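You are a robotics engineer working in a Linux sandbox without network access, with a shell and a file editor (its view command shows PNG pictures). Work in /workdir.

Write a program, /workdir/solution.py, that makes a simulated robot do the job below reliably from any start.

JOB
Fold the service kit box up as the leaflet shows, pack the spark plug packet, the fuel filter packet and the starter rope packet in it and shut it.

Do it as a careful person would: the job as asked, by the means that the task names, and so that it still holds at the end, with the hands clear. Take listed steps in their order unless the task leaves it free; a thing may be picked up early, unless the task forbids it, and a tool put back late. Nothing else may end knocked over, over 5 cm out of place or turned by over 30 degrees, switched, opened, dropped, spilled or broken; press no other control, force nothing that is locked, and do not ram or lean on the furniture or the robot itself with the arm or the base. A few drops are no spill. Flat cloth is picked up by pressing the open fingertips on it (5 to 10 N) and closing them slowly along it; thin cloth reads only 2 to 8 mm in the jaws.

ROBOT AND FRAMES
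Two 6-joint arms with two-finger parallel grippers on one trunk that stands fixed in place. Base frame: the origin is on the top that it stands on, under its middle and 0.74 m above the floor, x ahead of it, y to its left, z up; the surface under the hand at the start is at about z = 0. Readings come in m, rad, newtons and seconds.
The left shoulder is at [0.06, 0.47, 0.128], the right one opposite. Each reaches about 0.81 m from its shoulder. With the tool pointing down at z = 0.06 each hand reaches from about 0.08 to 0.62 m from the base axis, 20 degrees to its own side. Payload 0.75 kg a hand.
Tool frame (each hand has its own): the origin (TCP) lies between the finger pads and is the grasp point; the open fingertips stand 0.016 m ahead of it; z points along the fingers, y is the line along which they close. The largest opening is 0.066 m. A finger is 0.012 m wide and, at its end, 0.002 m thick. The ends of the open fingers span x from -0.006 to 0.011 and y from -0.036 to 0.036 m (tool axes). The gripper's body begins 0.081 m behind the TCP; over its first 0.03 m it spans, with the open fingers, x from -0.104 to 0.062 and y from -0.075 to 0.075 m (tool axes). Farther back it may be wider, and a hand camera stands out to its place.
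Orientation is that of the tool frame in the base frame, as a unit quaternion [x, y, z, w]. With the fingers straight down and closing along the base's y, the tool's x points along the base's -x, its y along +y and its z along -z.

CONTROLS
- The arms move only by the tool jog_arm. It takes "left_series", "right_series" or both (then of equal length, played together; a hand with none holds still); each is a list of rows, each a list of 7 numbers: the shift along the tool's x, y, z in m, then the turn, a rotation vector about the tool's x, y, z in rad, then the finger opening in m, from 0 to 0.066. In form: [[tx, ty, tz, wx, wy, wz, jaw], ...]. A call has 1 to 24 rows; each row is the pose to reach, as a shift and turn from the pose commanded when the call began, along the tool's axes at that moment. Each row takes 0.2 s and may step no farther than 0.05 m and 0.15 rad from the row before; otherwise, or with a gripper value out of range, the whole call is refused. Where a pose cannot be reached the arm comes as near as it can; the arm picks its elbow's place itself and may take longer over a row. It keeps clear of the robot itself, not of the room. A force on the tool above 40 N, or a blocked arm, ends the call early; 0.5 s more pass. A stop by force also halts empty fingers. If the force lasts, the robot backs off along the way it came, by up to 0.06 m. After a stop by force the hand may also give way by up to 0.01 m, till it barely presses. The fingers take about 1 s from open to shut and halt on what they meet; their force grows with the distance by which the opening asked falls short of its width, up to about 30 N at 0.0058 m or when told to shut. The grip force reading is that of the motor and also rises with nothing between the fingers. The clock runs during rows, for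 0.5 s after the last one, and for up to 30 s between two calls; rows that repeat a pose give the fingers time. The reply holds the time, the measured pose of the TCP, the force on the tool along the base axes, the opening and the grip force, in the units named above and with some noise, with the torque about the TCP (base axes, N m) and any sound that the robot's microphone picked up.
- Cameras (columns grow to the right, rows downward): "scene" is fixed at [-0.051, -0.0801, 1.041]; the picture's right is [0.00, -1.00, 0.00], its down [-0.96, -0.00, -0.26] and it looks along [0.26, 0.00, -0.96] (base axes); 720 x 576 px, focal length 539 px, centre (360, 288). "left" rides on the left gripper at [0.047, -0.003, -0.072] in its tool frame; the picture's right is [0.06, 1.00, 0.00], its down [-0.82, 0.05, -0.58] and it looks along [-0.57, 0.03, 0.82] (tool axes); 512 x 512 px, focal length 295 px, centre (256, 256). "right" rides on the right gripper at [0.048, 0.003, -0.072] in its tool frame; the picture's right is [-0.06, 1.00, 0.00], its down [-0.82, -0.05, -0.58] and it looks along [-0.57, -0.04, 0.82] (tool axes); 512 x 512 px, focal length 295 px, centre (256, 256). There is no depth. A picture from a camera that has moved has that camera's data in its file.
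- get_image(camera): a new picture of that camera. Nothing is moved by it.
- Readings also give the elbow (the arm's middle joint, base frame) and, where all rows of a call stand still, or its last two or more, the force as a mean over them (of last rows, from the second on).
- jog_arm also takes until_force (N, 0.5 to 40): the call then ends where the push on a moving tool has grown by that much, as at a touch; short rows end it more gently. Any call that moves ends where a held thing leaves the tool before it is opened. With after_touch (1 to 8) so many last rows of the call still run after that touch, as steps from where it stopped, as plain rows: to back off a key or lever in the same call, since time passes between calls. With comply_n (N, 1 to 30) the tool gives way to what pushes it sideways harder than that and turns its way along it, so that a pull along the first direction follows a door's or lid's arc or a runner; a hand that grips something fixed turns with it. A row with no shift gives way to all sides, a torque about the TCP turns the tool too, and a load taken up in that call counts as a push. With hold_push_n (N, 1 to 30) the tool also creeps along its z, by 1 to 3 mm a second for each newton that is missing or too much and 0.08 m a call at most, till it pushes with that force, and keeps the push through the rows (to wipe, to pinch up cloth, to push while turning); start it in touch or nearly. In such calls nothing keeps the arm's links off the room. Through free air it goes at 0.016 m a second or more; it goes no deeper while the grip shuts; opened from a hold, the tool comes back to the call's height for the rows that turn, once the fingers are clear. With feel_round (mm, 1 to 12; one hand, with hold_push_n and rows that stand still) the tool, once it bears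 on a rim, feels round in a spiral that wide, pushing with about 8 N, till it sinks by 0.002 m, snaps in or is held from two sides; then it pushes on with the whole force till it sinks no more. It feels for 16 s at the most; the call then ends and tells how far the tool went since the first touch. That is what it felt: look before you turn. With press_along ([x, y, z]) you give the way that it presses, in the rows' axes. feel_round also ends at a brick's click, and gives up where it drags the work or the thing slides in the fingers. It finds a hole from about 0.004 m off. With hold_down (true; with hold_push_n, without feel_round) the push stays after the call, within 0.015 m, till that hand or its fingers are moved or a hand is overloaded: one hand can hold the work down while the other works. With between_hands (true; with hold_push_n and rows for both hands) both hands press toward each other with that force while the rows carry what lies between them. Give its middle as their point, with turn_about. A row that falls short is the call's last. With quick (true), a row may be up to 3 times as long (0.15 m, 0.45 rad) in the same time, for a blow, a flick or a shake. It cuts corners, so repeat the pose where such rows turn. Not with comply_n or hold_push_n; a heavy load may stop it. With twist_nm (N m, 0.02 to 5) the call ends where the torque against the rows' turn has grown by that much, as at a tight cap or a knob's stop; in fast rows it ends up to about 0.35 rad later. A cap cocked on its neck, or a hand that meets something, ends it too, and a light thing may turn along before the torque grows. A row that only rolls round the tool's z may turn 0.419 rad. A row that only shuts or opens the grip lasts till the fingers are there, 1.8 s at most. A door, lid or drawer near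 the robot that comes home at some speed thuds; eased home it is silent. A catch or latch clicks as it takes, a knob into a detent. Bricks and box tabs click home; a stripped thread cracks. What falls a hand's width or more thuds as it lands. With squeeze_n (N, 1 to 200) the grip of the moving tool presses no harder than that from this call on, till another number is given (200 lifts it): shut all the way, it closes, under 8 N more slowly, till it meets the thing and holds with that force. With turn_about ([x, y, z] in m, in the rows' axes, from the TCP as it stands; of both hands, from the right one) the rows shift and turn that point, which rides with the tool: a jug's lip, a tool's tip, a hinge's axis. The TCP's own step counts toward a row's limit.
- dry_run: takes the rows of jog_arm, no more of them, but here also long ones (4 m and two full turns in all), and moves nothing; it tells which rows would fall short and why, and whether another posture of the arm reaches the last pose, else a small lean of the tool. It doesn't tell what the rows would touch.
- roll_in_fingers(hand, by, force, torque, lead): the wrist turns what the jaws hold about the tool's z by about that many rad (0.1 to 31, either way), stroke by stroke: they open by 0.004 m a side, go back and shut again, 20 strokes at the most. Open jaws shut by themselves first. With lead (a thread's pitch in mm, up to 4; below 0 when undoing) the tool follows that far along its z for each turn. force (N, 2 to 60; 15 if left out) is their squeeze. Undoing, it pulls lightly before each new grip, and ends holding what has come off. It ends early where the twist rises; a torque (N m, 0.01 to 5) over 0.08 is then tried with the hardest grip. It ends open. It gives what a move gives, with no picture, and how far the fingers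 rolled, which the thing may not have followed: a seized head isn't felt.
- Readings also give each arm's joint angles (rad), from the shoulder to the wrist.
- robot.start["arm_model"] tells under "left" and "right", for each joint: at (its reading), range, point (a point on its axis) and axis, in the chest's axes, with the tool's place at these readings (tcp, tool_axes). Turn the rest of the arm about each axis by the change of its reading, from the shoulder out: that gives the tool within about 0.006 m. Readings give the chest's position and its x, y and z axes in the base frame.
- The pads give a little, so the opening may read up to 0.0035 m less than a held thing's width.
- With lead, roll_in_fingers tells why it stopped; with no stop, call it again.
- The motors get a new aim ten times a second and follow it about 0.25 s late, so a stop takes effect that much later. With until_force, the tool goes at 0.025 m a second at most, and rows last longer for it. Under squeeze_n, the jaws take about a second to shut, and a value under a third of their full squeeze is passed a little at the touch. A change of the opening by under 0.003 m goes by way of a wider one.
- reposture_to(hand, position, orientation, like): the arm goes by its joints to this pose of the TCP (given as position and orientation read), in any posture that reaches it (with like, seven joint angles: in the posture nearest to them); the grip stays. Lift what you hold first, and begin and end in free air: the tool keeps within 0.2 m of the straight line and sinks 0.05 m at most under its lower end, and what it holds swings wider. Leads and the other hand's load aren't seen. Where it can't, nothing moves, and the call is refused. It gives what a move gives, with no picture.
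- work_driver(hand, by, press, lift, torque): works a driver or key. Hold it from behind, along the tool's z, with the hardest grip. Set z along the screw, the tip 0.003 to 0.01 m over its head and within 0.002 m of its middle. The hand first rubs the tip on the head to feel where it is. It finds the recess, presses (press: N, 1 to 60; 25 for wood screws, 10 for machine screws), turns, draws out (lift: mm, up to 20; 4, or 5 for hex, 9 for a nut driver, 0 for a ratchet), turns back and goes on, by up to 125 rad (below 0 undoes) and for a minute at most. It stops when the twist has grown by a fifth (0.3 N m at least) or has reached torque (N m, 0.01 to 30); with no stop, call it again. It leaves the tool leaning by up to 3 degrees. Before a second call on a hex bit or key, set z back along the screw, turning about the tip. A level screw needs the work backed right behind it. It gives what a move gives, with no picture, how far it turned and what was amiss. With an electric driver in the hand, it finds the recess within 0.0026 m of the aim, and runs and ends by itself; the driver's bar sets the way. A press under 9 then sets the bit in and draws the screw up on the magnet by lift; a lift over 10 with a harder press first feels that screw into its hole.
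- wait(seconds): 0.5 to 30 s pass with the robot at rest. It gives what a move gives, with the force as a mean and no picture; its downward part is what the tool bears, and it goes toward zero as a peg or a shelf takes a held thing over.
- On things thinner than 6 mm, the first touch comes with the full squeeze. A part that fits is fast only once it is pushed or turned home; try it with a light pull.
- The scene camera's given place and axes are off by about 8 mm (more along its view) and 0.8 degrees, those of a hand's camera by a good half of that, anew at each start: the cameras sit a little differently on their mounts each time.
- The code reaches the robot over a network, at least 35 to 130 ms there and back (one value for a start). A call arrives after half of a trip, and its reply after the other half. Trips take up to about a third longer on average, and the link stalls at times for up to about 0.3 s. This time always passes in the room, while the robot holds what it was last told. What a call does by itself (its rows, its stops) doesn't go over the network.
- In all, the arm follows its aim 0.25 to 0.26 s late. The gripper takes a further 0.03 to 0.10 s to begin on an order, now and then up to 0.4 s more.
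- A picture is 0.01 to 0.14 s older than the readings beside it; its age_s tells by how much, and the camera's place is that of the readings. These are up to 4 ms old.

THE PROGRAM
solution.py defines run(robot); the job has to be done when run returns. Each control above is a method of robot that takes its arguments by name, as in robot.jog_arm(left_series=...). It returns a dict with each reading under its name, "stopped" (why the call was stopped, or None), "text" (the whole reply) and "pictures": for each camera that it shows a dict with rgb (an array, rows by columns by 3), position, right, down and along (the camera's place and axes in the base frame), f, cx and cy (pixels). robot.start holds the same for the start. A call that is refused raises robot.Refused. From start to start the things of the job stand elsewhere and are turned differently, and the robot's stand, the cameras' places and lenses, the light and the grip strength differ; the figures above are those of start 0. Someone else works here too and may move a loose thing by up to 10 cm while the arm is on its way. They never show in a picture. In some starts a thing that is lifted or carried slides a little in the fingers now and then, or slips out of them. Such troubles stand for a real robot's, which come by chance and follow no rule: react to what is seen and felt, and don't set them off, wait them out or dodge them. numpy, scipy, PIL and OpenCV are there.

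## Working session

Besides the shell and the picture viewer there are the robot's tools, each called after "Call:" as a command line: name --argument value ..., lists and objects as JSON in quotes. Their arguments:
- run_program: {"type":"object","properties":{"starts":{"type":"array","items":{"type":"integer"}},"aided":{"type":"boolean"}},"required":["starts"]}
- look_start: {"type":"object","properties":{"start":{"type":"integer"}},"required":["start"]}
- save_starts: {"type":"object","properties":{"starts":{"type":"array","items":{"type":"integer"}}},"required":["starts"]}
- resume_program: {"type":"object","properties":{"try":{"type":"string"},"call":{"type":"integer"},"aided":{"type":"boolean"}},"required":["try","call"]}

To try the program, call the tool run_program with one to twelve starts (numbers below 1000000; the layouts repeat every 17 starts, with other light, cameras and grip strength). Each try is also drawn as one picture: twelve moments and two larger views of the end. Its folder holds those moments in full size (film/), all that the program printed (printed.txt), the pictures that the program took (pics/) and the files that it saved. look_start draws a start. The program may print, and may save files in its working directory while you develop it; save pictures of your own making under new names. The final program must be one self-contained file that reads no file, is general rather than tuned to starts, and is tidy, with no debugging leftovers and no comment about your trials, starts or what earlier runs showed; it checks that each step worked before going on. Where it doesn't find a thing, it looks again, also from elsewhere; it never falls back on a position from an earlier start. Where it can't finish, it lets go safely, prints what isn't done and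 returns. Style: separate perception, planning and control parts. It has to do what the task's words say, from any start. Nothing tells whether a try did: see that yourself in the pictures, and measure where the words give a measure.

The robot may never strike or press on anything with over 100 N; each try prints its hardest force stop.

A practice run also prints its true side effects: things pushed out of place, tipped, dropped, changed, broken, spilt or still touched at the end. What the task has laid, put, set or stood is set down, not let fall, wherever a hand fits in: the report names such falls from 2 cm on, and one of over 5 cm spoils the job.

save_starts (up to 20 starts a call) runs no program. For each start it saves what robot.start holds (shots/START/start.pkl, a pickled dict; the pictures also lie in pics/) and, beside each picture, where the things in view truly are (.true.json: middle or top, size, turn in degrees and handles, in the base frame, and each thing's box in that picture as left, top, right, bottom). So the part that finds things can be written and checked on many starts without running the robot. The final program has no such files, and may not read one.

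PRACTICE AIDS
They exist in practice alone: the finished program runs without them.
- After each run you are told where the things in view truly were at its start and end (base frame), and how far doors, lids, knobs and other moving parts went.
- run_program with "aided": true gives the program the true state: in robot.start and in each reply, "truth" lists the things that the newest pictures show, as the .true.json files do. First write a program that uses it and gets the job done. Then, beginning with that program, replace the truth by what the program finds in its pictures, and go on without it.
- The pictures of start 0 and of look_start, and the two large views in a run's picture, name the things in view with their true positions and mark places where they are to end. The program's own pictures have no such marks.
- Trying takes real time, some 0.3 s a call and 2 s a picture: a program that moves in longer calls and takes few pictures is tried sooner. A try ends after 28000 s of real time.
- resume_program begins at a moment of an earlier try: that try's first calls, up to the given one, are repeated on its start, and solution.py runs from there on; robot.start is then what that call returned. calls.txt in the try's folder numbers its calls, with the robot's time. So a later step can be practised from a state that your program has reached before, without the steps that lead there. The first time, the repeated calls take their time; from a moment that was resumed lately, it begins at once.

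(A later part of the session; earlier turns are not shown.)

```bash
cd /workdir && cat src/10_geometry.py
```

```text
import itertools
from collections import namedtuple

import cv2
import numpy as np
from scipy.sparse import csgraph, csr_matrix
from scipy.spatial.distance import cdist
from scipy.spatial.transform import Rotation

# ======================================================================================
# Geometry: poses (4 x 4 matrices), the arms and the carton
# ======================================================================================

EX, EY, EZ = np.eye(3)
HANDS = ("left", "right")
OTHER = {"left": "right", "right": "left"}
DEG = np.pi / 180


def unit(v):
    v = np.asarray(v, float)
    return v / np.maximum(np.linalg.norm(v, axis=-1, keepdims=True), 1e-12)


def rotation(vector):
    angle = max(float(np.dot(vector, vector)) ** 0.5, 1e-12)
    x, y, z = np.divide(vector, angle)
    K = np.array([[0, -z, y], [z, 0, -x], [-y, x, 0]])
    return np.eye(3) + np.sin(angle) * K + (1 - np.cos(angle)) * K @ K


def rotation_vector(matrix):
    return Rotation.from_matrix(matrix).as_rotvec()


def pose(position=(0, 0, 0), axes=np.eye(3)):
    T = np.eye(4)
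    T[:3, :3], T[:3, 3] = axes, position
    return T


def inverse(T):
    return pose(-T[:3, :3].T @ T[:3, 3], T[:3, :3].T)


def transform(T, points):
    return np.asarray(points, float) @ T[:3, :3].T + T[:3, 3]


def _about(axis, angle):
    c, s = np.cos(angle), np.sin(angle)
    i, j = (axis + 1) % 3, (axis + 2) % 3
    R = np.zeros(np.shape(angle) + (3, 3))
    R[..., axis, axis] = 1
    R[..., i, i] = R[..., j, j] = c
    R[..., j, i], R[..., i, j] = s, -s
    return R


def table_pose(x, y, yaw):
    T = np.zeros(np.shape(yaw) + (4, 4))
    T[..., :3, :3], T[..., 0, 3], T[..., 1, 3], T[..., 3, 3] = _about(2, yaw), x, y, 1
    return T


def table_place(T):
    return np.array([T[0, 3], T[1, 3], np.arctan2(T[1, 0], T[0, 0])])


def raised(T, height):
    return pose(height * EZ) @ T


def turn_about(point, vector):
    R = rotation(vector)
    return pose(point - R @ point, R)


def tool_axes(pointing, closing):
    """Tool orientation from the way the fingers point and the line along which they close."""
    z = unit(pointing)
    y = unit(closing - z * (z @ closing))
    return np.column_stack([np.cross(y, z), y, z])


def blend(A, B, t):
    turn = rotation_vector(A[:3, :3].T @ B[:3, :3])
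    return pose(A[:3, 3] + t * (B[:3, 3] - A[:3, 3]), A[:3, :3] @ rotation(t * turn))


def wrap(angle):
    return (angle + np.pi) % (2 * np.pi) - np.pi


# ---- arms ----------------------------------------------------------------------------

SHOULDER = {"left": np.array([0.06, 0.47, 0.128]), "right": np.array([0.06, -0.47, 0.128])}
SENSE = {"left": -1.0, "right": 1.0}
UPPER_ARM, FOREARM, HAND_LENGTH, ELBOW_SET = 0.3059, 0.3, 0.2, 0.1962
JOINT_LOW = np.array([-2.9, -1.7, 0.35, -2.0, 0.3, -2.95])
JOINT_HIGH = np.array([2.9, 1.14, 3.0, 2.0, 2.1, 2.95])
JOINT_STIFFNESS = np.array([155, 260, 230, 55, 62, 30.0])      # N m per rad
JOINT_FRICTION = np.array([0.15, 2.6, 2.0, 0.1, 0.2, 0.05])     # N m, as it shows in the force reading
JAW_OPEN = 0.066
TIP = np.array([0.0035, 0.0, 0.0155])      # middle of the shut fingertips in the tool frame
NO_FORCE = np.zeros(3)

Waypoint = namedtuple("Waypoint", "pose jaw force", defaults=(None, NO_FORCE))


def arm_chain(hand, q):
    """Tool poses, elbows and wrists for joint angles q (..., 6)."""
    q, s = np.asarray(q, float), SENSE[hand]
    waist = _about(2, s * q[..., 0])
    elbow = SHOULDER[hand] + UPPER_ARM * (waist @ _about(1, q[..., 1] + ELBOW_SET))[..., 2]
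    forearm = waist @ _about(1, q[..., 1] + q[..., 2])
    wrist = elbow + FOREARM * forearm[..., 2]
    R = forearm @ _about(2, s * q[..., 3]) @ _about(1, q[..., 4]) @ _about(2, s * q[..., 5])
    T = np.zeros(q.shape[:-1] + (4, 4))
    T[..., :3, :3], T[..., :3, 3], T[..., 3, 3] = R, wrist + HAND_LENGTH * R[..., 2], 1
    return T, elbow, wrist


def forward(hand, q):
    return arm_chain(hand, q)[0]


def solve_joints(hand, T):
    """Joint angles (elbow up, wrist bent forward) for tool poses T (..., 4, 4); a pose out of
    reach gives the stretched arm, which lies outside the joint limits."""
    s, R = SENSE[hand], T[..., :3, :3]
    d = T[..., :3, 3] - HAND_LENGTH * R[..., 2] - SHOULDER[hand]
    yaw = np.arctan2(d[..., 1], d[..., 0])
    cos = np.clip(((d * d).sum(-1) - UPPER_ARM ** 2 - FOREARM ** 2) / (2 * UPPER_ARM * FOREARM), -1, 1)
    bend = np.arccos(cos)
    lift = (np.arctan2(np.hypot(d[..., 0], d[..., 1]), d[..., 2])
            - np.arctan2(FOREARM * np.sin(bend), UPPER_ARM + FOREARM * cos))
    M = np.swapaxes(_about(2, yaw) @ _about(1, lift + bend), -1, -2) @ R
    return np.stack([s * yaw, lift - ELBOW_SET, bend + ELBOW_SET, s * np.arctan2(M[..., 1, 2], M[..., 0, 2]),
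                     np.arccos(np.clip(M[..., 2, 2], -1, 1)), s * np.arctan2(M[..., 2, 1], -M[..., 2, 0])], -1)


def joint_margin(q):
    return np.minimum(q - JOINT_LOW, JOINT_HIGH - q).min(-1)


def joint_axes(hand, q):
    """Direction of each joint's axis and a point on it."""
    (T, elbow, wrist), s = arm_chain(hand, q), SENSE[hand]
    waist = _about(2, s * q[0])
    forearm = waist @ _about(1, q[1] + q[2])
    axes = [s * EZ, waist[:, 1], waist[:, 1], s * forearm[:, 2], (forearm @ _about(2, s * q[3]))[:, 1], s * T[:3, 2]]
    return np.array(axes), np.array([SHOULDER[hand], SHOULDER[hand], elbow, wrist, wrist, wrist])


def gravity_torque(hand, q):
    (T, elbow, wrist), (axes, points) = arm_chain(hand, q), joint_axes(hand, q)
    links = [(0.8, 0.35 * SHOULDER[hand] + 0.65 * elbow, 2), (0.75, 0.4 * elbow + 0.6 * wrist, 3),
             (0.65, wrist + T[:3, :3] @ [-0.01, 0, 0.085], 6)]
    torque = np.zeros(6)
    for mass, centre, n in links:
        torque[:n] += (np.cross(centre - points[:n], -9.81 * mass * EZ) * axes[:n]).sum(1)
    return torque


def joint_yield(hand, q, force):
    """How far the joints give way when the fingertips exert force."""
    axes, points = joint_axes(hand, q)
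    return np.cross(axes, transform(forward(hand, q), TIP) - points) @ force / JOINT_STIFFNESS


def bracing(force):
    """The force of the hand that holds the carton down while the other exerts force; the table's friction helps it."""
    return np.r_[-0.6 * force[:2], -16.0]


def friction_force(hand, q, heading):
    """What the joints' friction adds to the force that the arm believes it exerts."""
    axes, points = joint_axes(hand, q)
    return np.linalg.solve(np.hstack([np.cross(axes, forward(hand, q)[:3, 3] - points), axes]), JOINT_FRICTION * heading)[:3]


def fingertip(side, jaw):
    """Middle of one fingertip's inner edge in the tool frame; side 0 gives the point between both."""
    return TIP + side * jaw / 2 * EY


def tool_at(point, axes, tool_point=TIP):
    """The tool pose that puts tool_point on point."""
    return pose(np.asarray(point, float) - axes @ tool_point, axes)


# Balls that enclose the robot: x, y, z in the tool frame and radius, in mm.
_FINGER = np.array([(3.5, 2, 10, 5.5), (3.5, 3.5, 0, 8), (3.5, 6, -15, 11), (3.5, 9, -34, 15), (3.5, 13, -55, 19),
                    (0, 21, -72, 20)])
_PALM = np.array([(0, y, -93, 29) for y in (-50, -25, 0, 25, 50)]
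                 + [(47, 0, -72, 22), (-82, 0, -108, 31), (-48, 0, -112, 28), (0, 0, -130, 36), (0, 0, -168, 36), (0, 0, -200, 40)])
GRIPPER_BALLS = np.vstack([np.stack([_FINGER, _FINGER * [1, -1, 1, 1]], 1).reshape(-1, 4), _PALM]) / 1000
JAW_TRAVEL = np.outer([0.5, -0.5] * len(_FINGER) + [0] * len(_PALM), EY)
ABOVE_TIPS, ABOVE_FINGERS = slice(4, None), slice(2 * len(_FINGER), None)


def balls_of(centres, radius):
    return np.concatenate([centres, np.broadcast_to(radius, np.shape(centres)[:-1])[..., None]], -1)


def gripper_balls(T, jaw):
    local = GRIPPER_BALLS[:, :3] + np.asarray(jaw, float)[..., None, None] * JAW_TRAVEL
    return balls_of(local @ np.swapaxes(T[..., :3, :3], -1, -2) + T[..., None, :3, 3], GRIPPER_BALLS[:, 3])


def arm_balls(hand, q, jaw):
    T, elbow, wrist = arm_chain(hand, q)
    links = [wrist + t * (elbow - wrist) for t in (0.17, 0.34, 0.5, 0.67, 0.84, 1)]
    links += [elbow + t * (SHOULDER[hand] - elbow) for t in (0.2, 0.4)]
    return np.concatenate([gripper_balls(T, jaw), balls_of(np.stack(links, -2), 0.045)], -2)


def gap_between(balls, others):
    """Least gap between each group of balls (..., n, 4) and the others (m, 4)."""
    others = np.reshape(others, (-1, 4))
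    if not len(others):
        return np.ones(balls.shape[:-2])
    parts = np.array_split(balls.reshape(-1, 4), 1 + balls.size * len(others) // 4000000)
    gaps = np.concatenate([(cdist(part[:, :3], others[:, :3]) - others[:, 3]).min(1) - part[:, 3] for part in parts])
    return gaps.reshape(balls.shape[:-1]).min(-1)


# ---- carton --------------------------------------------------------------------------
# Carton frame: origin on the table under the middle of the floor, x across, y towards the lid.

CARD = 0.003
HALF_WIDTH, HALF_DEPTH, WALL_HEIGHT = 0.0965, 0.0616, 0.048
EAR_HINGE, WING_HINGE, LID_HINGE, FLAP_HINGE = 0.0584, 0.092, 0.1085, 0.2216

Panel = namedtuple("Panel", "parent hinge outward outline cut")


def _panel(parent, hinge, outward, corners, creases, mirror=1):
    """corners run anticlockwise, in mm on the flat blank; creases numbers the sides that are not cut."""
    outline = np.array(corners, float) * [mirror, 1] / 1000
    cut = [(outline[i], outline[(i + 1) % len(outline)])[::mirror] for i in range(len(outline)) if i not in creases]
    return Panel(parent, np.array([hinge[0] * mirror, hinge[1], CARD / 2]),
                 np.array([outward[0] * mirror, outward[1], 0.0]), outline[::mirror], cut)


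def _both_halves(corners):
    return corners + [(-x, y) for x, y in corners[::-1]]


def _blank():
    floor = _panel(None, (0, 0), (0, 1), _both_halves([(96.5, -61.6), (96.5, 61.6)]), range(4))
    for x0, x1 in ((0.035, 0.0715), (-0.0715, -0.035)):
        slot = np.array([(x0, -0.0528), (x1, -0.0528), (x1, -0.0571), (x0, -0.0571)])
        floor.cut.extend(zip(slot, np.roll(slot, -1, 0)))
    panels = {
        "floor": floor,
        "front wall": _panel("floor", (0, -HALF_DEPTH), (0, -1), _both_halves([(98.2, -109.2), (98.2, -61.6)]), (1, 3)),
        "wall top": _panel("front wall", (0, -0.1087), (0, -1), _both_halves([(93.9, -115.6), (94.3, -109.2)]), (1, 3)),
        "inner wall": _panel("wall top", (0, -0.1156), (0, -1), _both_halves(
            [(36.2, -160.8), (37.2, -163.8), (69.4, -163.8), (70.4, -160.8), (91.2, -160.8), (93.9, -115.6)]), (5,)),
        "back wall": _panel("floor", (0, HALF_DEPTH), (0, 1), _both_halves([(96.9, 61.6), (96.9, 108.5)]), (1, 3)),
        "lid": _panel("back wall", (0, LID_HINGE), (0, 1), _both_halves([(93, 108.5), (93, 222.5)]), range(4)),
        "flap": _panel("lid", (0, FLAP_HINGE), (0, 1), _both_halves([(87.5, 222.5), (75.9, 261.8)]), (3,)),
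    }
    for name, s in (("left", -1), ("right", 1)):
        side = name + " side"
        panels[side] = _panel("floor", (HALF_WIDTH, 0), (1, 0),
                              [(96.5, -58.4), (143.9, -58.4), (143.9, 58.4), (96.5, 58.4)], (0, 2, 3), s)
        panels[name + " front ear"] = _panel(
            side, (0.121, -EAR_HINGE), (0, -1),
            [(99.9, -58.4), (99.9, -118.3), (131.9, -118.3), (142, -98.2), (142, -58.4)], (4,), s)
        panels[name + " back ear"] = _panel(
            side, (0.121, EAR_HINGE), (0, 1), [(99.9, 58.4), (142, 58.4), (142, 93.3), (132, 113.4), (99.9, 113.4)], (0,), s)
        panels[name + " wing"] = _panel(
            "lid", (WING_HINGE, 0.165), (1, 0), [(93, 115.5), (102.5, 117.7), (114.8, 129.4), (123.8, 143.3),
                                                 (131.5, 158.6), (131.5, 200.9), (93, 216)], (6,), s)
    return panels


PANELS = _blank()
FLAT = {name: 0.0 for name in PANELS}
HINGE_AXES = {name: np.cross(panel.outward, EZ) for name, panel in PANELS.items()}


def panel_pose(angles, name):
    """The pose that takes a panel's points from the flat blank to their folded places."""
    panel = PANELS[name]
    if panel.parent is None:
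        return np.eye(4)
    return panel_pose(angles, panel.parent) @ turn_about(panel.hinge, angles[name] * HINGE_AXES[name])


def panel_poses(angles):
    return {name: panel_pose(angles, name) for name in PANELS}


def inside_outline(outline, points):
    """Which of the points (..., 2) lie in the polygon."""
    a, b = outline, np.roll(outline, -1, 0)
    x, y = points[..., 0, None], points[..., 1, None]
    crossing = a[:, 0] + (y - a[:, 1]) * (b[:, 0] - a[:, 0]) / np.where(b[:, 1] == a[:, 1], 1, b[:, 1] - a[:, 1])
    return (((a[:, 1] > y) != (b[:, 1] > y)) & (x < crossing)).sum(-1) % 2 == 1


def along_segments(segments, spacing):
    """Evenly spread points on line segments, with the direction of the segment at each."""
    points, directions = [], []
    for a, b in segments:
        n = max(1, int(np.linalg.norm(b - a) / spacing))
        points.append(a + np.outer(np.arange(1, n + 1) / (n + 1), b - a))
        directions.append(np.tile(unit(b - a), (n, 1)))
    return np.vstack(points), np.vstack(directions)


def lifted(points, z):
    return np.concatenate([points, np.full(np.shape(points)[:-1] + (1,), z)], -1)


def _face_points(outline, spacing):
    low, high = outline.min(0), outline.max(0)
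    counts = np.maximum(np.round((high - low) / spacing), 1).astype(int)
    grid = np.stack(np.meshgrid(*[(np.arange(n) + 0.5) / n for n in counts]), -1).reshape(-1, 2)
    points = low + grid * (high - low)
    return points[inside_outline(outline, points)]


CUT_EDGES = {name: along_segments(panel.cut, 0.003) for name, panel in PANELS.items() if panel.cut}
FACE_POINTS = {name: _face_points(panel.outline, 0.012) for name, panel in PANELS.items()}
RIM_POINTS = {name: np.vstack([panel.outline, along_segments(zip(panel.outline, np.roll(panel.outline, -1, 0)), 0.012)[0]])
              for name, panel in PANELS.items()}


def carton_balls(angles, names=PANELS, table=np.eye(4)):
    """Small balls all over those parts of the named panels that stand above the table."""
    poses = panel_poses(angles)
    points = np.vstack([np.zeros((0, 3))] + [transform(poses[name], lifted(np.vstack([RIM_POINTS[name], FACE_POINTS[name]]), CARD / 2))
                                             for name in names])
    return balls_of(transform(table, points[points[:, 2] > 2 * CARD]), CARD / 2)


def carton_rim(angles):
    poses = panel_poses(angles)
    return np.vstack([transform(poses[name], lifted(RIM_POINTS[name], CARD / 2)) for name in PANELS])


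# A crease is a spring up to its elastic range. Beyond, it folds under a steady moment and keeps part of the fold.
CREASE_MOMENT, CREASE_RANGE, CREASE_SET = 1.8, 14.5 * DEG, 0.585      # the moment in N m per m of crease


def rest_after(fold):
    return max(0.0, CREASE_SET * (fold - CREASE_RANGE))


def crease_moment(name, angle, rest):
    length, farthest = np.ptp(PANELS[name].outline @ HINGE_AXES[name][:2]), CREASE_RANGE + max(rest, 0) / CREASE_SET
    return CREASE_MOMENT * length * np.clip((angle - rest) / (farthest - rest), -1, 1)


# ---- other things --------------------------------------------------------------------

PACKETS = {"starter rope": (0.056, 0.046, 0.018), "fuel filter": (0.046, 0.030, 0.020), "spark plug": (0.075, 0.022, 0.020)}
LEAFLET = (0.420, 0.193, 0.265)      # a board that leans back along its own y
```

```bash
cd /workdir && cat src/30_strokes.py
```

```text
# ======================================================================================
# Planning: strokes, the tool paths that fold the carton (all in the carton's frame)
# ======================================================================================

Stroke = namedtuple("Stroke", "legs cost")       # legs: {name: waypoints}, in the order of play
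# hold_points: where the other hand may press meanwhile; shapes: the fold angles on the way, last the angles at rest
Step = namedtuple("Step", "kind panel strokes hold_points shapes touched")

TILTS = ((0, 0), (18, 0.1), (-18, 0.1), (33, 0.25), (-33, 0.25))      # sideways tilt of the tool in degrees, and its cost
FRONT = ("front wall", "wall top", "inner wall")
SIDES = {"left": -1, "right": 1}


def placed(T, waypoints):
    return [Waypoint(T @ point.pose, point.jaw, T[:3, :3] @ point.force) for point in waypoints]


def leaning(inward, lean, roll, tilt):
    """Tool axes that close along inward, lean back from it and tilt to the side; roll says which finger is inside."""
    return tool_axes(rotation(inward * tilt) @ (inward * np.sin(lean) - EZ * np.cos(lean)), roll * inward)


def tip_drop(axes):
    """How far the lowest corner of a fingertip lies under the middle of its inner edge."""
    return 0.005 * abs(axes[2, 0]) + 0.002 * abs(axes[2, 1])


def front_angles(wall, rolled):
    """Fold angles from those, in degrees, of the front wall and of the two creases above it together;
    of these two, the lower one takes the fold first."""
    lower = min(max(rolled / 2, rolled - 20), 90)
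    return dict(zip(FRONT, np.array([wall, lower, rolled - lower]) * DEG))


def at_rest(angles, folds):
    return {**angles, **{name: max(angles[name], rest_after(fold)) for name, fold in folds.items()}}


def folding_force(angles, folds, point):
    """The force at point that holds the creases at these folds."""
    levers, moments = [], []
    for name, fold in folds.items():
        T = panel_pose({**angles, **folds}, name)
        levers.append(np.cross(T[:3, :3] @ HINGE_AXES[name], point - transform(T, PANELS[name].hinge)))
        ears = np.interp(fold, [132 * DEG, 150 * DEG], [0, 0.2]) * name.endswith("side")      # they bear on the floor
        moments.append(crease_moment(name, fold, angles[name]) + ears)
    return np.linalg.lstsq(np.array(levers), np.array(moments), rcond=0.25)[0]


def lift_stroke(hinge, out, length, end, roll, tilt):
    """Lift a panel off the table by friction: the outer fingertip is pushed against its edge and rises."""
    axes = leaning(-out, 10 * DEG, roll, tilt)

    def at(radius, angle=0.0, height=0.0, push=0.0, down=0.0):
        spoke = out * np.cos(angle) + EZ * np.sin(angle)
        point = hinge * [1, 1, 0] + radius * spoke + (height + tip_drop(axes)) * EZ
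        return Waypoint(tool_at(point, axes, fingertip(-roll, JAW_OPEN)), JAW_OPEN, -push * spoke - down * EZ)

    clear, touching = length + 0.004, length - 0.002
    return {"hover": [at(length + 0.012, height=0.035)],
            "reach": [at(length + 0.008, height=0.006), at(clear), at(clear, down=4), at(clear, push=4, down=3),
                      at(touching, push=5, down=3), at(touching, push=13, down=2)],
            "work": [at(touching, angle, push=13) for angle in np.r_[np.array([1, 2.5, 4, 6]) * DEG, np.arange(8 * DEG, end, 2.5 * DEG)]],
            "leave": [at(length + 0.012, 0.8 * end), at(length + 0.012, 0.8 * end, 0.03)]}


def fold_stroke(angles, name, edge, schedule, lean, roll, tilt):
    """Fold a lifted panel through the schedule of folds, with the outer finger behind the point edge."""
    out, depth = PANELS[name].outward, 0.011
    axes = leaning(-out, lean, roll, tilt)

    def tip(folds):
        T = panel_pose({**angles, **folds}, name)
        overhang = max(0.0, np.pi / 2 - lean - sum(folds.values()))
        point = transform(T, edge - depth * (out * np.cos(overhang) + EZ * np.sin(overhang)))
        return np.r_[point[:2], max(point[2], 0.003)]

    def at(point, jaw, force=NO_FORCE):
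        return Waypoint(tool_at(point + (tip_drop(axes) - 0.001) * EZ, axes, fingertip(-roll, jaw)), jaw, force)

    first, last = tip({part: angles[part] for part in schedule[0]}), tip(schedule[-1])
    fold = [at(tip(folds), np.interp(sum(folds.values()), [50 * DEG, 100 * DEG], [JAW_OPEN, 0.03]),
               folding_force(angles, folds, tip(folds))) for folds in schedule]
    back = [at(tip(folds), 0.03) for folds in schedule[::-2] if sum(folds.values()) > 95 * DEG]
    clear = np.r_[first[:2], max(last[2] + 0.03, 0.075)]
    return {"hover": [at(first + 0.02 * out + 0.045 * EZ, JAW_OPEN)],
            "reach": [at(first + 0.016 * out + 0.004 * EZ, JAW_OPEN), at(first + 0.004 * out, JAW_OPEN)],
            "work": fold,
            "leave": back + [at(clear, 0.04), at(clear + 0.01 * out + 0.02 * EZ, JAW_OPEN)]}


def ear_stroke(angles, name, roll, tilt):
    """Pinch an ear from above, turn it about its crease well past square, and let it spring back."""
    ear, side = PANELS[name], PANELS[name].parent
    up = PANELS[side].outward
    grasp = ear.hinge * [0, 1, 1] + up * (HALF_WIDTH + 0.027) + 0.044 * ear.outward

    def at(side_angle, ear_angle, jaw, back=0.0):
        T = panel_pose({**angles, side: side_angle, name: ear_angle}, name)
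        axes = tool_axes(rotation(EZ * tilt) @ -up, roll * EZ)
        return Waypoint(T @ tool_at(grasp + back * up, axes), jaw)

    start, stand, square, end = angles[name], angles[side], 90 * DEG, 165 * DEG
    return {"hover": [at(stand, start, JAW_OPEN, 0.05)],
            "reach": [at(stand, start, 0.04)],
            "work": [at(np.interp(k, [0, 4], [stand, square]), e, 0.0) for k, e in enumerate(np.linspace(start, end, 14))],
            "back": [at(square, e, 0.0) for e in np.linspace(end, 95 * DEG, 6)[1:]],
            "leave": [at(square, 90 * DEG, 0.025), at(square, 90 * DEG, 0.025, 0.05)]}


def roll_stroke(angles, x, roll, tilt):
    """Roll the inner wall over with the inner fingertip while the outer one backs the front wall, and pinch it home."""
    contact, backing = np.array([x, -0.1476, 0]), -HALF_DEPTH - CARD / 2

    def at(wall, rolled, lean, forward=0, down=0, away=0.0):
        T = panel_pose({**angles, **front_angles(wall, rolled)}, "inner wall")
        point = transform(T, contact - away * EZ)
        jaw = max(point[1] - backing, 0.04 * (rolled < 110)) / np.cos(lean * DEG)
        return Waypoint(tool_at(point, leaning(EY, lean * DEG, roll, tilt), fingertip(roll, jaw)), jaw - 0.002, np.array([0, forward, -down]))

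    wall, rolled = angles["front wall"] / DEG, (angles["wall top"] + angles["inner wall"]) / DEG
    rising = [at(wall + t * (88 - wall), rolled + t * (max(rolled, 92) - rolled), 32, 4 * t, 5 * t) for t in np.linspace(0, 1, 7)]
    near, home = at(wall, rolled, 32, away=0.008), at(90, 180, 0)
    return {"hover": [Waypoint(pose([0, -0.02, 0.035]) @ near.pose, JAW_OPEN)],
            "reach": [near],
            "work": rising + [at(*state) for state in ((88, 110, 22, 5, 8), (88, 125, 13, 4, 9), (88, 140, 6, 3, 8),
                                                       (89, 155, 0, 2, 6), (89, 168, 0, 0, 4), (90, 180, 0, 0, 2))],
            "leave": [home._replace(jaw=0.03), Waypoint(raised(home.pose, 0.065), 0.03)]}


def _points(xs, ys):
    return np.array(list(itertools.product(xs, ys))) / 1000


def _family(name):
    return {name} | {child for child, panel in PANELS.items() if panel.parent == name}


def _flap_site(name):
    """Hinge point, length, places along the edge to work at, and hold points for a panel that starts on the table."""
    if name == "inner wall":
        return np.array([0, -0.112, 0]), 0.0488, (0, -0.022, 0.022), _points((-45, 0, 45), (-10, 25))
    hinge, s = PANELS[name].hinge, PANELS[name].outward[0]
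    if name == "flap":
        return hinge, 0.0402, (0, -0.045, 0.045), _points((-50, 0, 50), (125, 150))
    if name.endswith("wing"):
        return hinge + 0.015 * EY, 0.0395, (0,), _points((0, -35 * s, -65 * s), (140, 190))
    return hinge, 0.0474, (0, -0.03, 0.03), _points((-10 * s, -45 * s), (-35, 0, 35))


def lift_step(angles, name):
    (hinge, length, places, holds), out = _flap_site(name), PANELS[name].outward
    end = (42 if name == "inner wall" else 36) * DEG
    folds = front_angles(0, 42) if name == "inner wall" else {name: end}
    strokes = [Stroke(lift_stroke(hinge + along * HINGE_AXES[name], out, length, end, roll, tilt * DEG), cost + abs(along))
               for along in places for roll in (1, -1) for tilt, cost in TILTS]
    return Step("lift", name, strokes, holds, [angles, {**angles, **folds}, at_rest(angles, folds)], _family(name) | set(folds))


def fold_step(angles, name):
    (hinge, length, places, holds), out = _flap_site(name), PANELS[name].outward
    if name == "inner wall":
        wall, rolled = angles["front wall"] / DEG, (angles["wall top"] + angles["inner wall"]) / DEG
        schedule = [front_angles(max(wall, a), max(rolled, b)) for a, b in
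                    [(0, 0)] + [(a, 22) for a in range(10, 91, 10)] + [(91, b) for b in (36, 50, 64, 78, 92, 104)]]
    else:
        end = 162 if name.endswith("side") else 170
        schedule = [{name: a} for a in np.linspace(angles[name], end * DEG, 13)]
    edge = hinge * [1, 1, 0] + length * out
    strokes = [Stroke(fold_stroke(angles, name, edge + along * HINGE_AXES[name], schedule, lean * DEG, roll, tilt * DEG),
                      cost + abs(along) + (lean - 32) / 200)
               for along in places for lean in (32, 45) for roll in (1, -1) for tilt, cost in TILTS[:3]]
    shapes = [{**angles, **folds} for folds in schedule[::3]] + [at_rest(angles, schedule[-1])]
    return Step("fold", name, strokes, holds, shapes, _family(name) | set(schedule[0]))


def ear_step(angles, name):
    s, side = PANELS[PANELS[name].parent].outward[0], PANELS[name].parent
    holds = np.vstack([_points((-10 * s, -45 * s), (-30, 0, 30)), _points((-50, 0, 50), (-135, -88, 88, 140, 190))])
    strokes = [Stroke(ear_stroke(angles, name, roll, tilt * DEG), cost) for roll in (1, -1) for tilt, cost in TILTS]
    shapes = [{**angles, name: a} for a in np.r_[np.linspace(angles[name], 165 * DEG, 6), 84 * DEG]]
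    return Step("ear", name, strokes, holds, shapes, {name, side})


def roll_step(angles, name):
    strokes = [Stroke(roll_stroke(angles, x, roll, tilt * DEG), cost + abs(x))
               for x in (0, -0.015, 0.015) for roll in (1, -1) for tilt, cost in TILTS]
    shapes = [angles] + [{**angles, **front_angles(wall, rolled)} for wall, rolled in ((66, 72), (88, 92), (88, 140), (90, 180))]
    shapes.append({**angles, **front_angles(90, 180), **{part: 88 * DEG for part in PANELS if part.endswith(("side", "front ear"))}})
    return Step("roll", name, strokes, _points((-50, -20, 20, 50), (10, 25)), shapes,
                set(FRONT) | {"left front ear", "right front ear"})


Handle = namedtuple("Handle", "hover grip pinch cost")


def handles(angles):
    """Ways to slide the carton: both fingertips pressed on a small flat panel, or a pinch on a side wall."""
    found, lid_flat = [], angles["back wall"] + angles["lid"] < 3 * DEG
    for side, s in SIDES.items():
        spots = [((0.107, -0.087), 0), ((0.107, 0.086), 0)] if abs(angles[side + " side"]) < 3 * DEG else []
        spots += [((0.122, 0.177), 0.3)] if lid_flat and angles[side + " wing"] < 3 * DEG else []
        for ((x, y), cost), roll, (tilt, extra) in itertools.product(spots, (1, -1), TILTS):
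            axes = leaning(EY, 0, roll, tilt * DEG)
            T = tool_at([s * x, y, CARD + tip_drop(axes)], axes)
            found.append(Handle(Waypoint(raised(T, 0.04), JAW_OPEN), Waypoint(T, 0.044, -14 * EZ), False, cost + extra))
        for y, roll, (tilt, extra) in itertools.product((0, -0.025, 0.025) * int(angles[side + " side"] > 55 * DEG), (1, -1), TILTS):
            wall = panel_pose(angles, side + " side")
            axes = tool_axes(rotation(EZ * tilt * DEG) @ (-s * EX), roll * EZ)
            hover, grip = (wall @ tool_at([s * (HALF_WIDTH + height), y, CARD / 2], axes) for height in (0.08, 0.025))
            found.append(Handle(Waypoint(hover, 0.045), Waypoint(grip, 0.03), True, extra + 4 * abs(y)))
    return found
```

```bash
cd /workdir && cat src/40_planner.py
```

```text
# ======================================================================================
# Planning: who does a stroke from where, and how the arms and the carton get there
# ======================================================================================


class Room:
    """What stands on the table besides the carton."""

    # upright cylinders (x, y, radius, height): the camera mast, and each arm's column and foot plate
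    MAST = [(0, 0, 0.048, 0.04), (-0.005, 0, 0.033, 1.0)]
    BASES = [(0.06, y, r, h) for y in (-0.47, 0.47) for r, h in ((0.075, 0.17), (0.115, 0.025))]

    def __init__(self):
        self.leaflet, self.trinkets, self.packets = None, [], {}

    def packet_balls(self, names):
        balls = [np.zeros((0, 4))]
        for name in names:
            length, width, height = PACKETS[name]
            grid = itertools.product(*[np.linspace(-1, 1, int(side / 0.012) + 1) * (side / 2 - 0.008) for side in (length, width)])
            balls.append(balls_of(transform(table_pose(*self.packets[name]), lifted(np.array(list(grid)), height / 2)), 0.0115))
        return np.vstack(balls)

    def clearance(self, balls, bases=True):
        """Least gap between each group of balls (..., n, 4) and all that must stay untouched."""
        x, y, z, radius = np.moveaxis(balls, -1, 0)
        gaps = np.ones(x.shape)
        for cx, cy, r, height in self.MAST + self.BASES * bases + [(*place, 0.025, 0.025) for place in self.trinkets]:
            gaps = np.minimum(gaps, np.maximum(np.hypot(x - cx, y - cy) - r, z - height))
        (width, depth, height), local = LEAFLET, transform(inverse(table_pose(*self.leaflet)), balls[..., :3])
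        face = np.maximum((z * depth - (local[..., 1] + depth / 2) * height) / np.hypot(depth, height),
                          np.maximum(z - height, local[..., 1] - depth / 2 - 0.03))
        end = np.abs(local[..., 0]) - width / 2
        gaps = np.minimum(gaps, np.where((face > 0) & (end > 0), np.hypot(face, end), np.maximum(face, end)))
        return (gaps - radius).min(-1)


Keys = namedtuple("Keys", "poses jaws forces stages")


def key_poses(legs, shape_count):
    """A few waypoints that stand for a whole stroke, each with the number of the carton's shape at that moment."""
    keys = []
    for name, leg in legs.items():
        stages = np.linspace(*{"work": (0, shape_count - 2), "leave": (shape_count - 1,) * 2}.get(name, (0, 0)), len(leg))
        for point, stage in zip(leg, stages):
            move = point.pose - keys[-1][0] if keys else np.ones((4, 4))
            if (point is leg[-1] or np.linalg.norm(move[:3, 3]) > 0.028 or np.abs(move[:3, :3]).max() > 0.45
                    or np.linalg.norm(point.force - keys[-1][2]) > 7):
                keys.append((*point, round(stage)))
    return Keys(*(np.array(column) for column in zip(*keys)))


def as_commanded(balls, forces):
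    """A working gripper's balls (keys, n, 4), and the same about as they lie towards the holding one in the
    commanded poses, which is where the robot checks them."""
    shift = forces * [0.0018, 0.0018, 0.0008] + 0.025 * EZ
    return np.concatenate([balls, balls + lifted(shift, 0.0)[:, None]]).reshape(-1, 4)


def gap_between_arms(hand, joints, jaws, forces, holder):
    """Least gap between a working arm and the holding arm with the joint angles holder, as they are and as commanded."""
    other = OTHER[hand]
    gaps = [gap_between(arm_balls(hand, joints, jaws), arm_balls(other, holder, 0.0)).min() + 0.005]
    for q, jaw, force in zip(joints, jaws, forces):
        gaps.append(gap_between(arm_balls(hand, q + joint_yield(hand, q, force), jaw),
                                arm_balls(other, holder + joint_yield(other, holder, bracing(force)), 0.0)))
    return min(gaps) - 0.005


def hold_poses(points):
    """Ways to press the shut fingertips on each of the points, and their costs."""
    poses, costs = [], []
    for lean, bearings in ((0, 1), (22, 8), (38, 12), (52, 12)):
        for bearing, roll in itertools.product(np.arange(bearings) * 2 * np.pi / bearings, np.arange(4) * np.pi / 2):
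            axes = rotation(bearing * EZ) @ rotation((180 + lean) * DEG * EY) @ rotation(roll * EZ)
            poses += [tool_at([*point, CARD + tip_drop(axes)], axes) for point in points]
            costs += [lean / 400] * len(points)
    return np.array(poses), np.array(costs)


Stance = namedtuple("Stance", "score hand stroke hold")
HOVER = 0.04


class Choices:
    """A step's strokes and holds, rated as far as that does not depend on where the carton lies.
    Ratings are 1 with all the wanted margins and 0 where something touches or a joint is at its limit."""

    def __init__(self, step):
        self.step = step
        shapes = [carton_balls(shape) for shape in step.shapes]
        card = np.vstack(shapes)
        card = card[np.unique(np.round(card[:, :3] / 0.006), axis=0, return_index=True)[1]]
        bystanders = carton_balls(step.shapes[0], set(PANELS) - step.touched)
        self.keys = [key_poses(stroke.legs, len(shapes)) for stroke in step.strokes]
        swept = [gripper_balls(keys.poses, keys.jaws) for keys in self.keys]
        self.stroke_costs = np.array([stroke.cost for stroke in step.strokes])
        self.stroke_ratings = np.array([min(self._off_table(path).min(), gap_between(path[:, ABOVE_TIPS], bystanders).min() + 0.004,
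                                            *(gap_between(balls[ABOVE_FINGERS], shapes[stage]) for balls, stage in zip(path, keys.stages)))
                                        for path, keys in zip(swept, self.keys)]) / 0.008
        if len(step.hold_points):
            holds, costs = hold_poses(step.hold_points)
            balls = gripper_balls(holds, np.zeros(len(holds)))
            ratings = np.minimum(self._off_table(balls), gap_between(balls, card)) / 0.008
            keep = ratings > 0.3
            self.holds, self.hold_costs, self.hold_ratings = holds[keep], costs[keep], ratings[keep]
            self.pair_ratings = np.array([gap_between(balls[keep], as_commanded(path, keys.forces))
                                          for path, keys in zip(swept, self.keys)]) / 0.02

    @staticmethod
    def _off_table(balls):
        return (balls[..., ABOVE_FINGERS, 2] - balls[..., ABOVE_FINGERS, 3]).min(-1) - CARD


class Planner:
    PARKED = {hand: tool_at([0.25, 0.47 * s, 0.19], tool_axes(-EZ, EY)) for hand, s in (("left", 1), ("right", -1))}
    GRID = np.arange(0.06, 0.421, 0.02), np.arange(-0.32, 0.141, 0.02), np.arange(-180, 180, 10) * DEG
    JOINT_STEP = np.array([0.07, 0.07, 0.08, 0.11, 0.11, 0.13])
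    ENOUGH = 0.4

    def __init__(self, room, estimator):
        self.room, self.estimator = room, estimator
        self.places = np.stack(np.meshgrid(*self.GRID, indexing="ij"), -1).reshape(-1, 3)

    def reach(self, hand, poses, jaws):
        """Rating of each path of tool poses (..., n, 4, 4) by joint limits and by the room."""
        q = solve_joints(hand, poses)
        ratings = joint_margin(q - self.estimator.offsets(hand)).min(-1) / 0.2
        if q.shape[-2] > 1:
            ratings[np.abs(np.diff(q, axis=-2)).max((-1, -2)) > 2.5] = -1
        # with the elbow nearly straight or nearly shut, the joints' friction reads as so much force that little is left to work with
        ratings = np.minimum(ratings, np.interp(q[..., 2] - ELBOW_SET, np.array([10, 55, 125, 155]) * DEG, [0, 1, 1, 0]).min(-1))
        good = ratings > 0
        if good.any():
            balls = arm_balls(hand, q[good], np.broadcast_to(jaws, q.shape[:-1])[good])
            ratings[good] = np.minimum(ratings[good], self.room.clearance(balls).min(-1) / 0.02)
        return np.minimum(ratings, 1)

    def _scores(self, choices, cartons, hand):
        """Scores by carton pose, stroke and hold, with this hand doing the stroke."""
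        strokes = np.stack([self.reach(hand, cartons[:, None] @ keys.poses, keys.jaws) if rating > 0 else -np.ones(len(cartons))
                            for keys, rating in zip(choices.keys, choices.stroke_ratings)], 1)
        strokes = np.minimum(strokes, choices.stroke_ratings)
        if not len(choices.step.hold_points):
            return (strokes - choices.stroke_costs)[..., None]
        holds, useful = -np.ones((len(cartons), len(choices.holds))), strokes.max(1) > 0
        holds[useful] = self.reach(OTHER[hand], (cartons[useful, None] @ choices.holds)[:, :, None], 0.0)
        ratings = np.minimum(np.minimum(strokes[:, :, None], choices.pair_ratings), np.minimum(holds, choices.hold_ratings)[:, None])
        return ratings - choices.stroke_costs[:, None] - choices.hold_costs

    def survey(self, choices, places):
        """The best score of a step at each of these places of the carton, before the arms are checked against each other."""
        if not len(places):
            return np.zeros(0)
        parts = np.array_split(table_pose(*places.T), 1 + len(places) // 25)
        return np.concatenate([np.max([self._scores(choices, part, hand).max((1, 2)) for hand in HANDS], 0) for part in parts])

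    def stance(self, choices, carton, held=None):
        """The best hand, stroke and hold for a step; held is the hand and hold already in place, which is liked."""
        best, card = Stance(-1, None, None, None), carton_balls(choices.step.shapes[0], table=carton)
        for hand in HANDS:
            scores = self._scores(choices, carton[None], hand)[0]
            if not len(choices.step.hold_points):
                best = max(best, Stance(scores.max(), hand, choices.step.strokes[scores.argmax()], None), key=lambda s: s.score)
                continue
            if held and held[0] == OTHER[hand]:
                scores[:, np.abs(choices.holds - held[1]).max((1, 2)) < 1e-6] += 0.1
            for index in np.argsort(-scores, axis=None)[:200]:
                i, j = np.unravel_index(index, scores.shape)
                if scores[i, j] <= max(best.score, 0):
                    break
                poses, jaws, forces, _ = choices.keys[i]
                holder = solve_joints(OTHER[hand], carton @ choices.holds[j])
                gap = gap_between_arms(hand, solve_joints(hand, carton @ poses), jaws, forces @ carton[:3, :3].T, holder)
                score = min(scores[i, j], gap / 0.02)
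                if score > max(best.score, 0) and self._way_in(hand, carton @ poses[0], np.vstack([arm_balls(OTHER[hand], holder, 0.0), card])):
                    best = Stance(score, hand, choices.step.strokes[i], choices.holds[j])
        return best

    def _way_in(self, hand, T, obstacles):
        ends = solve_joints(hand, np.array([self.PARKED[hand], T]))
        return self.transit(hand, *ends, [JAW_OPEN], obstacles, patience=0) is not None

    # ---- sliding the carton ----

    def carton_clearance(self, angles, places):
        """Gap between the carton and the room at each place; flat card may lie under an arm's foot plate."""
        rim = carton_rim(angles)
        rim = rim[np.unique(np.round(rim / [0.03, 0.03, 1]), axis=0, return_index=True)[1]]
        standing, gaps = rim[:, 2] > 2 * CARD, []
        for part in np.array_split(table_pose(*places.T), 1 + len(places) // 1000):
            balls = balls_of(rim @ np.swapaxes(part[:, :3, :3], 1, 2) + part[:, None, :3, 3], 0.006)
            gap = self.room.clearance(balls, bases=False)
            gaps.append(np.minimum(gap, self.room.clearance(balls[:, standing])) if standing.any() else gap)
        return np.concatenate(gaps)

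    @staticmethod
    def effort(move):
        return np.linalg.norm(move * [1, 1, 0.2], axis=-1)

    def slides(self, angles, start):
        """Cost of sliding the carton from start to each of self.places, their clearances, and each one's predecessor."""
        shape, gaps = tuple(len(axis) for axis in self.GRID), self.carton_clearance(angles, self.places)
        toll = 1 + np.clip((0.03 - gaps) / 0.015, 0, None) ** 2 + 300 * (gaps < -0.008)
        index, spacing = np.arange(len(gaps)).reshape(shape), np.array([axis[1] - axis[0] for axis in self.GRID])
        padded, links = np.pad(np.pad(index, [(0, 0), (0, 0), (1, 1)], "wrap"), [(1, 1), (1, 1), (0, 0)], constant_values=-1), []
        for move in itertools.product((-1, 0, 1), repeat=3):
            neighbour = padded[tuple(slice(1 + d, 1 + d + n) for d, n in zip(move, shape))]
            a, b = index[neighbour >= 0], neighbour[neighbour >= 0]
            links.append((self.effort(spacing * move) * (toll[a] + toll[b]) / 2, a, b))
        away = self.effort(self.moves(start, self.places))
        near = np.argsort(away)[:10]
        links.append(((away[near] + 1e-4) * toll[near], np.full(len(near), len(gaps)), near))
        costs, a, b = (np.concatenate(part) for part in zip(*links))
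        costs, before = csgraph.dijkstra(csr_matrix((costs, (a, b)), (len(gaps) + 1,) * 2), indices=len(gaps), return_predecessors=True)
        return costs[:-1], gaps, before[:-1]

    @staticmethod
    def moves(start, places):
        moves = places - start
        moves[..., 2] = wrap(moves[..., 2])
        return moves

    def route(self, angles, start, goal):
        """Places in small steps along which the carton slides from start to the place numbered goal."""
        before, chain = self.slides(angles, start)[2], [goal]
        while before[chain[-1]] < len(before):
            chain.append(before[chain[-1]])
        chain = np.vstack([start, self.places[chain[::-1]]])
        chain[:, 2] = np.unwrap(chain[:, 2])
        gaps, route, i = self.carton_clearance(angles, chain), [chain[:1]], 0
        while i < len(chain) - 1:
            for j in range(len(chain) - 1, i, -1):
                line = np.linspace(chain[i], chain[j], 2 + int(self.effort(chain[j] - chain[i]) / 0.012))[1:]
                if j == i + 1 or self.carton_clearance(angles, line).min() > min(gaps[i:j + 1].min() - 0.002, 0.025):
                    break
            route.append(line)
            i = j
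        return np.vstack(route)

    def best_place(self, angles, start, groups, shunned=()):
        """The place from which the most of the coming work can be done. groups holds the tasks in the order in which
        they are due, each task a list of Choices; gives the place's number, or None if it allows no task of the first group."""
        costs, gaps, _ = self.slides(angles, start)
        usable = (gaps > 0.008) & (costs < 8)
        for place in shunned:
            usable &= self.effort(self.moves(place, self.places)) > 0.04
        candidates = np.flatnonzero(usable)
        draw = np.random.default_rng(len(shunned)).random(len(candidates))
        candidates = candidates[np.argsort(draw * (0.5 + costs[candidates]))[:420]]
        values = -0.9 * np.sqrt(costs[candidates]) + np.minimum(gaps[candidates], 0.04) * 10
        running = np.ones(len(candidates), bool)
        for number, group in enumerate(groups):
            places, done = self.places[candidates[running]], []
            for task in group:
                scores = np.ones(len(places))
                for choices in task:
                    alive = scores > self.ENOUGH
                    scores[alive] = np.minimum(scores[alive], self.survey(choices, places[alive]))
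                done.append(scores > self.ENOUGH)
                values[running] += np.where(done[-1], 2 * np.minimum(scores, 0.9) if number == 0 else 0.7 * scores, 0)
            if number == 0:
                values[~np.any(done, 0)] = -np.inf
            running[running] = np.all(done, 0)
            running &= values >= np.sort(values)[-60:][0]
            if not running.any():
                break
        return candidates[values.argmax()] if len(values) and np.isfinite(values.max()) else None

    def slide_grip(self, angles, route):
        """The hand and handle that take the carton farthest along the route, and the number of its places that they cover."""
        cartons, card, best = table_pose(*route.T), carton_balls(angles), (0, None, None, 0)
        for handle in handles(angles):
            poses = np.array([handle.hover.pose, handle.grip.pose])
            if gap_between(gripper_balls(poses, [handle.grip.jaw] * 2)[:, ABOVE_FINGERS], card).min() < 0.005:
                continue
            for hand in HANDS:
                ratings = np.minimum.accumulate(self.reach(hand, cartons[:, None] @ poses, handle.hover.jaw))
                jumps = np.abs(np.diff(solve_joints(hand, cartons @ poses[1]), axis=0)).max(1) > 1
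                count = int(((ratings > 0.2) & (np.r_[0, np.cumsum(jumps)] == 0)).sum())
                value = (count - 1) * (1 + ratings[count - 1] - handle.cost)
                if count > 1 and value > best[0]:
                    best = value, hand, handle, count
        return best[1:]

    # ---- free moves ----

    def transit(self, hand, start, goal, jaws, obstacles, patience=200):
        """Joint rows from start to goal that keep clear of the room, the table and the obstacles (balls); None if there are none."""
        def above(q, height):
            T = raised(forward(hand, q), height)
            T[:2, 3] += 0.3 * height * unit(SHOULDER[hand][:2] - T[:2, 3])
            up = solve_joints(hand, T)
            up[5] = q[5] + wrap(up[5] - q[5])
            return np.clip(up, JOINT_LOW + 0.1, JOINT_HIGH - 0.1) if height else q

        def rated(corners):
            rows = np.vstack([np.linspace(a, b, 2 + int(np.max(np.abs(b - a) / self.JOINT_STEP)))[1:]
                              for a, b in zip(corners, corners[1:]) if b is not a])
            balls = arm_balls(hand, np.vstack([start, (np.vstack([start, rows[:-1]]) + rows) / 2, rows]), max(jaws))
            gaps = np.minimum(np.minimum(self.room.clearance(balls), gap_between(balls, obstacles)),
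                              (balls[..., 2] - balls[..., 3]).min(1))
            blocked = gaps.min() < min(0.006, gaps[0] - 0.002, gaps[-1] - 0.002)
            return np.inf if blocked else len(rows) + 30 * (np.clip(1 - gaps / 0.028, 0, 1) ** 2).sum(), rows

        heights = (0, 0.05, 0.11, 0.2)
        tries = [rated([start, above(start, a), above(goal, b), goal]) for a, b in itertools.product(heights, heights) if abs(a - b) < 0.12]
        draw, parked = np.random.default_rng(0), solve_joints(hand, self.PARKED[hand])
        while len(tries) < patience and (min(cost for cost, _ in tries) == np.inf or 13 < len(tries) < 40):
            ends = [above(q, draw.choice(heights[:3])) for q in (start, goal)]
            via = draw.dirichlet([1, 1, 1]) @ [*ends, parked] + draw.normal(0, 0.2, 6)
            tries.append(rated([start, ends[0], above(via, 0.01 + 0.2 * draw.random()), ends[1], goal]))
        cost, rows = min(tries, key=lambda found: found[0])
        return rows if cost < np.inf else None
```

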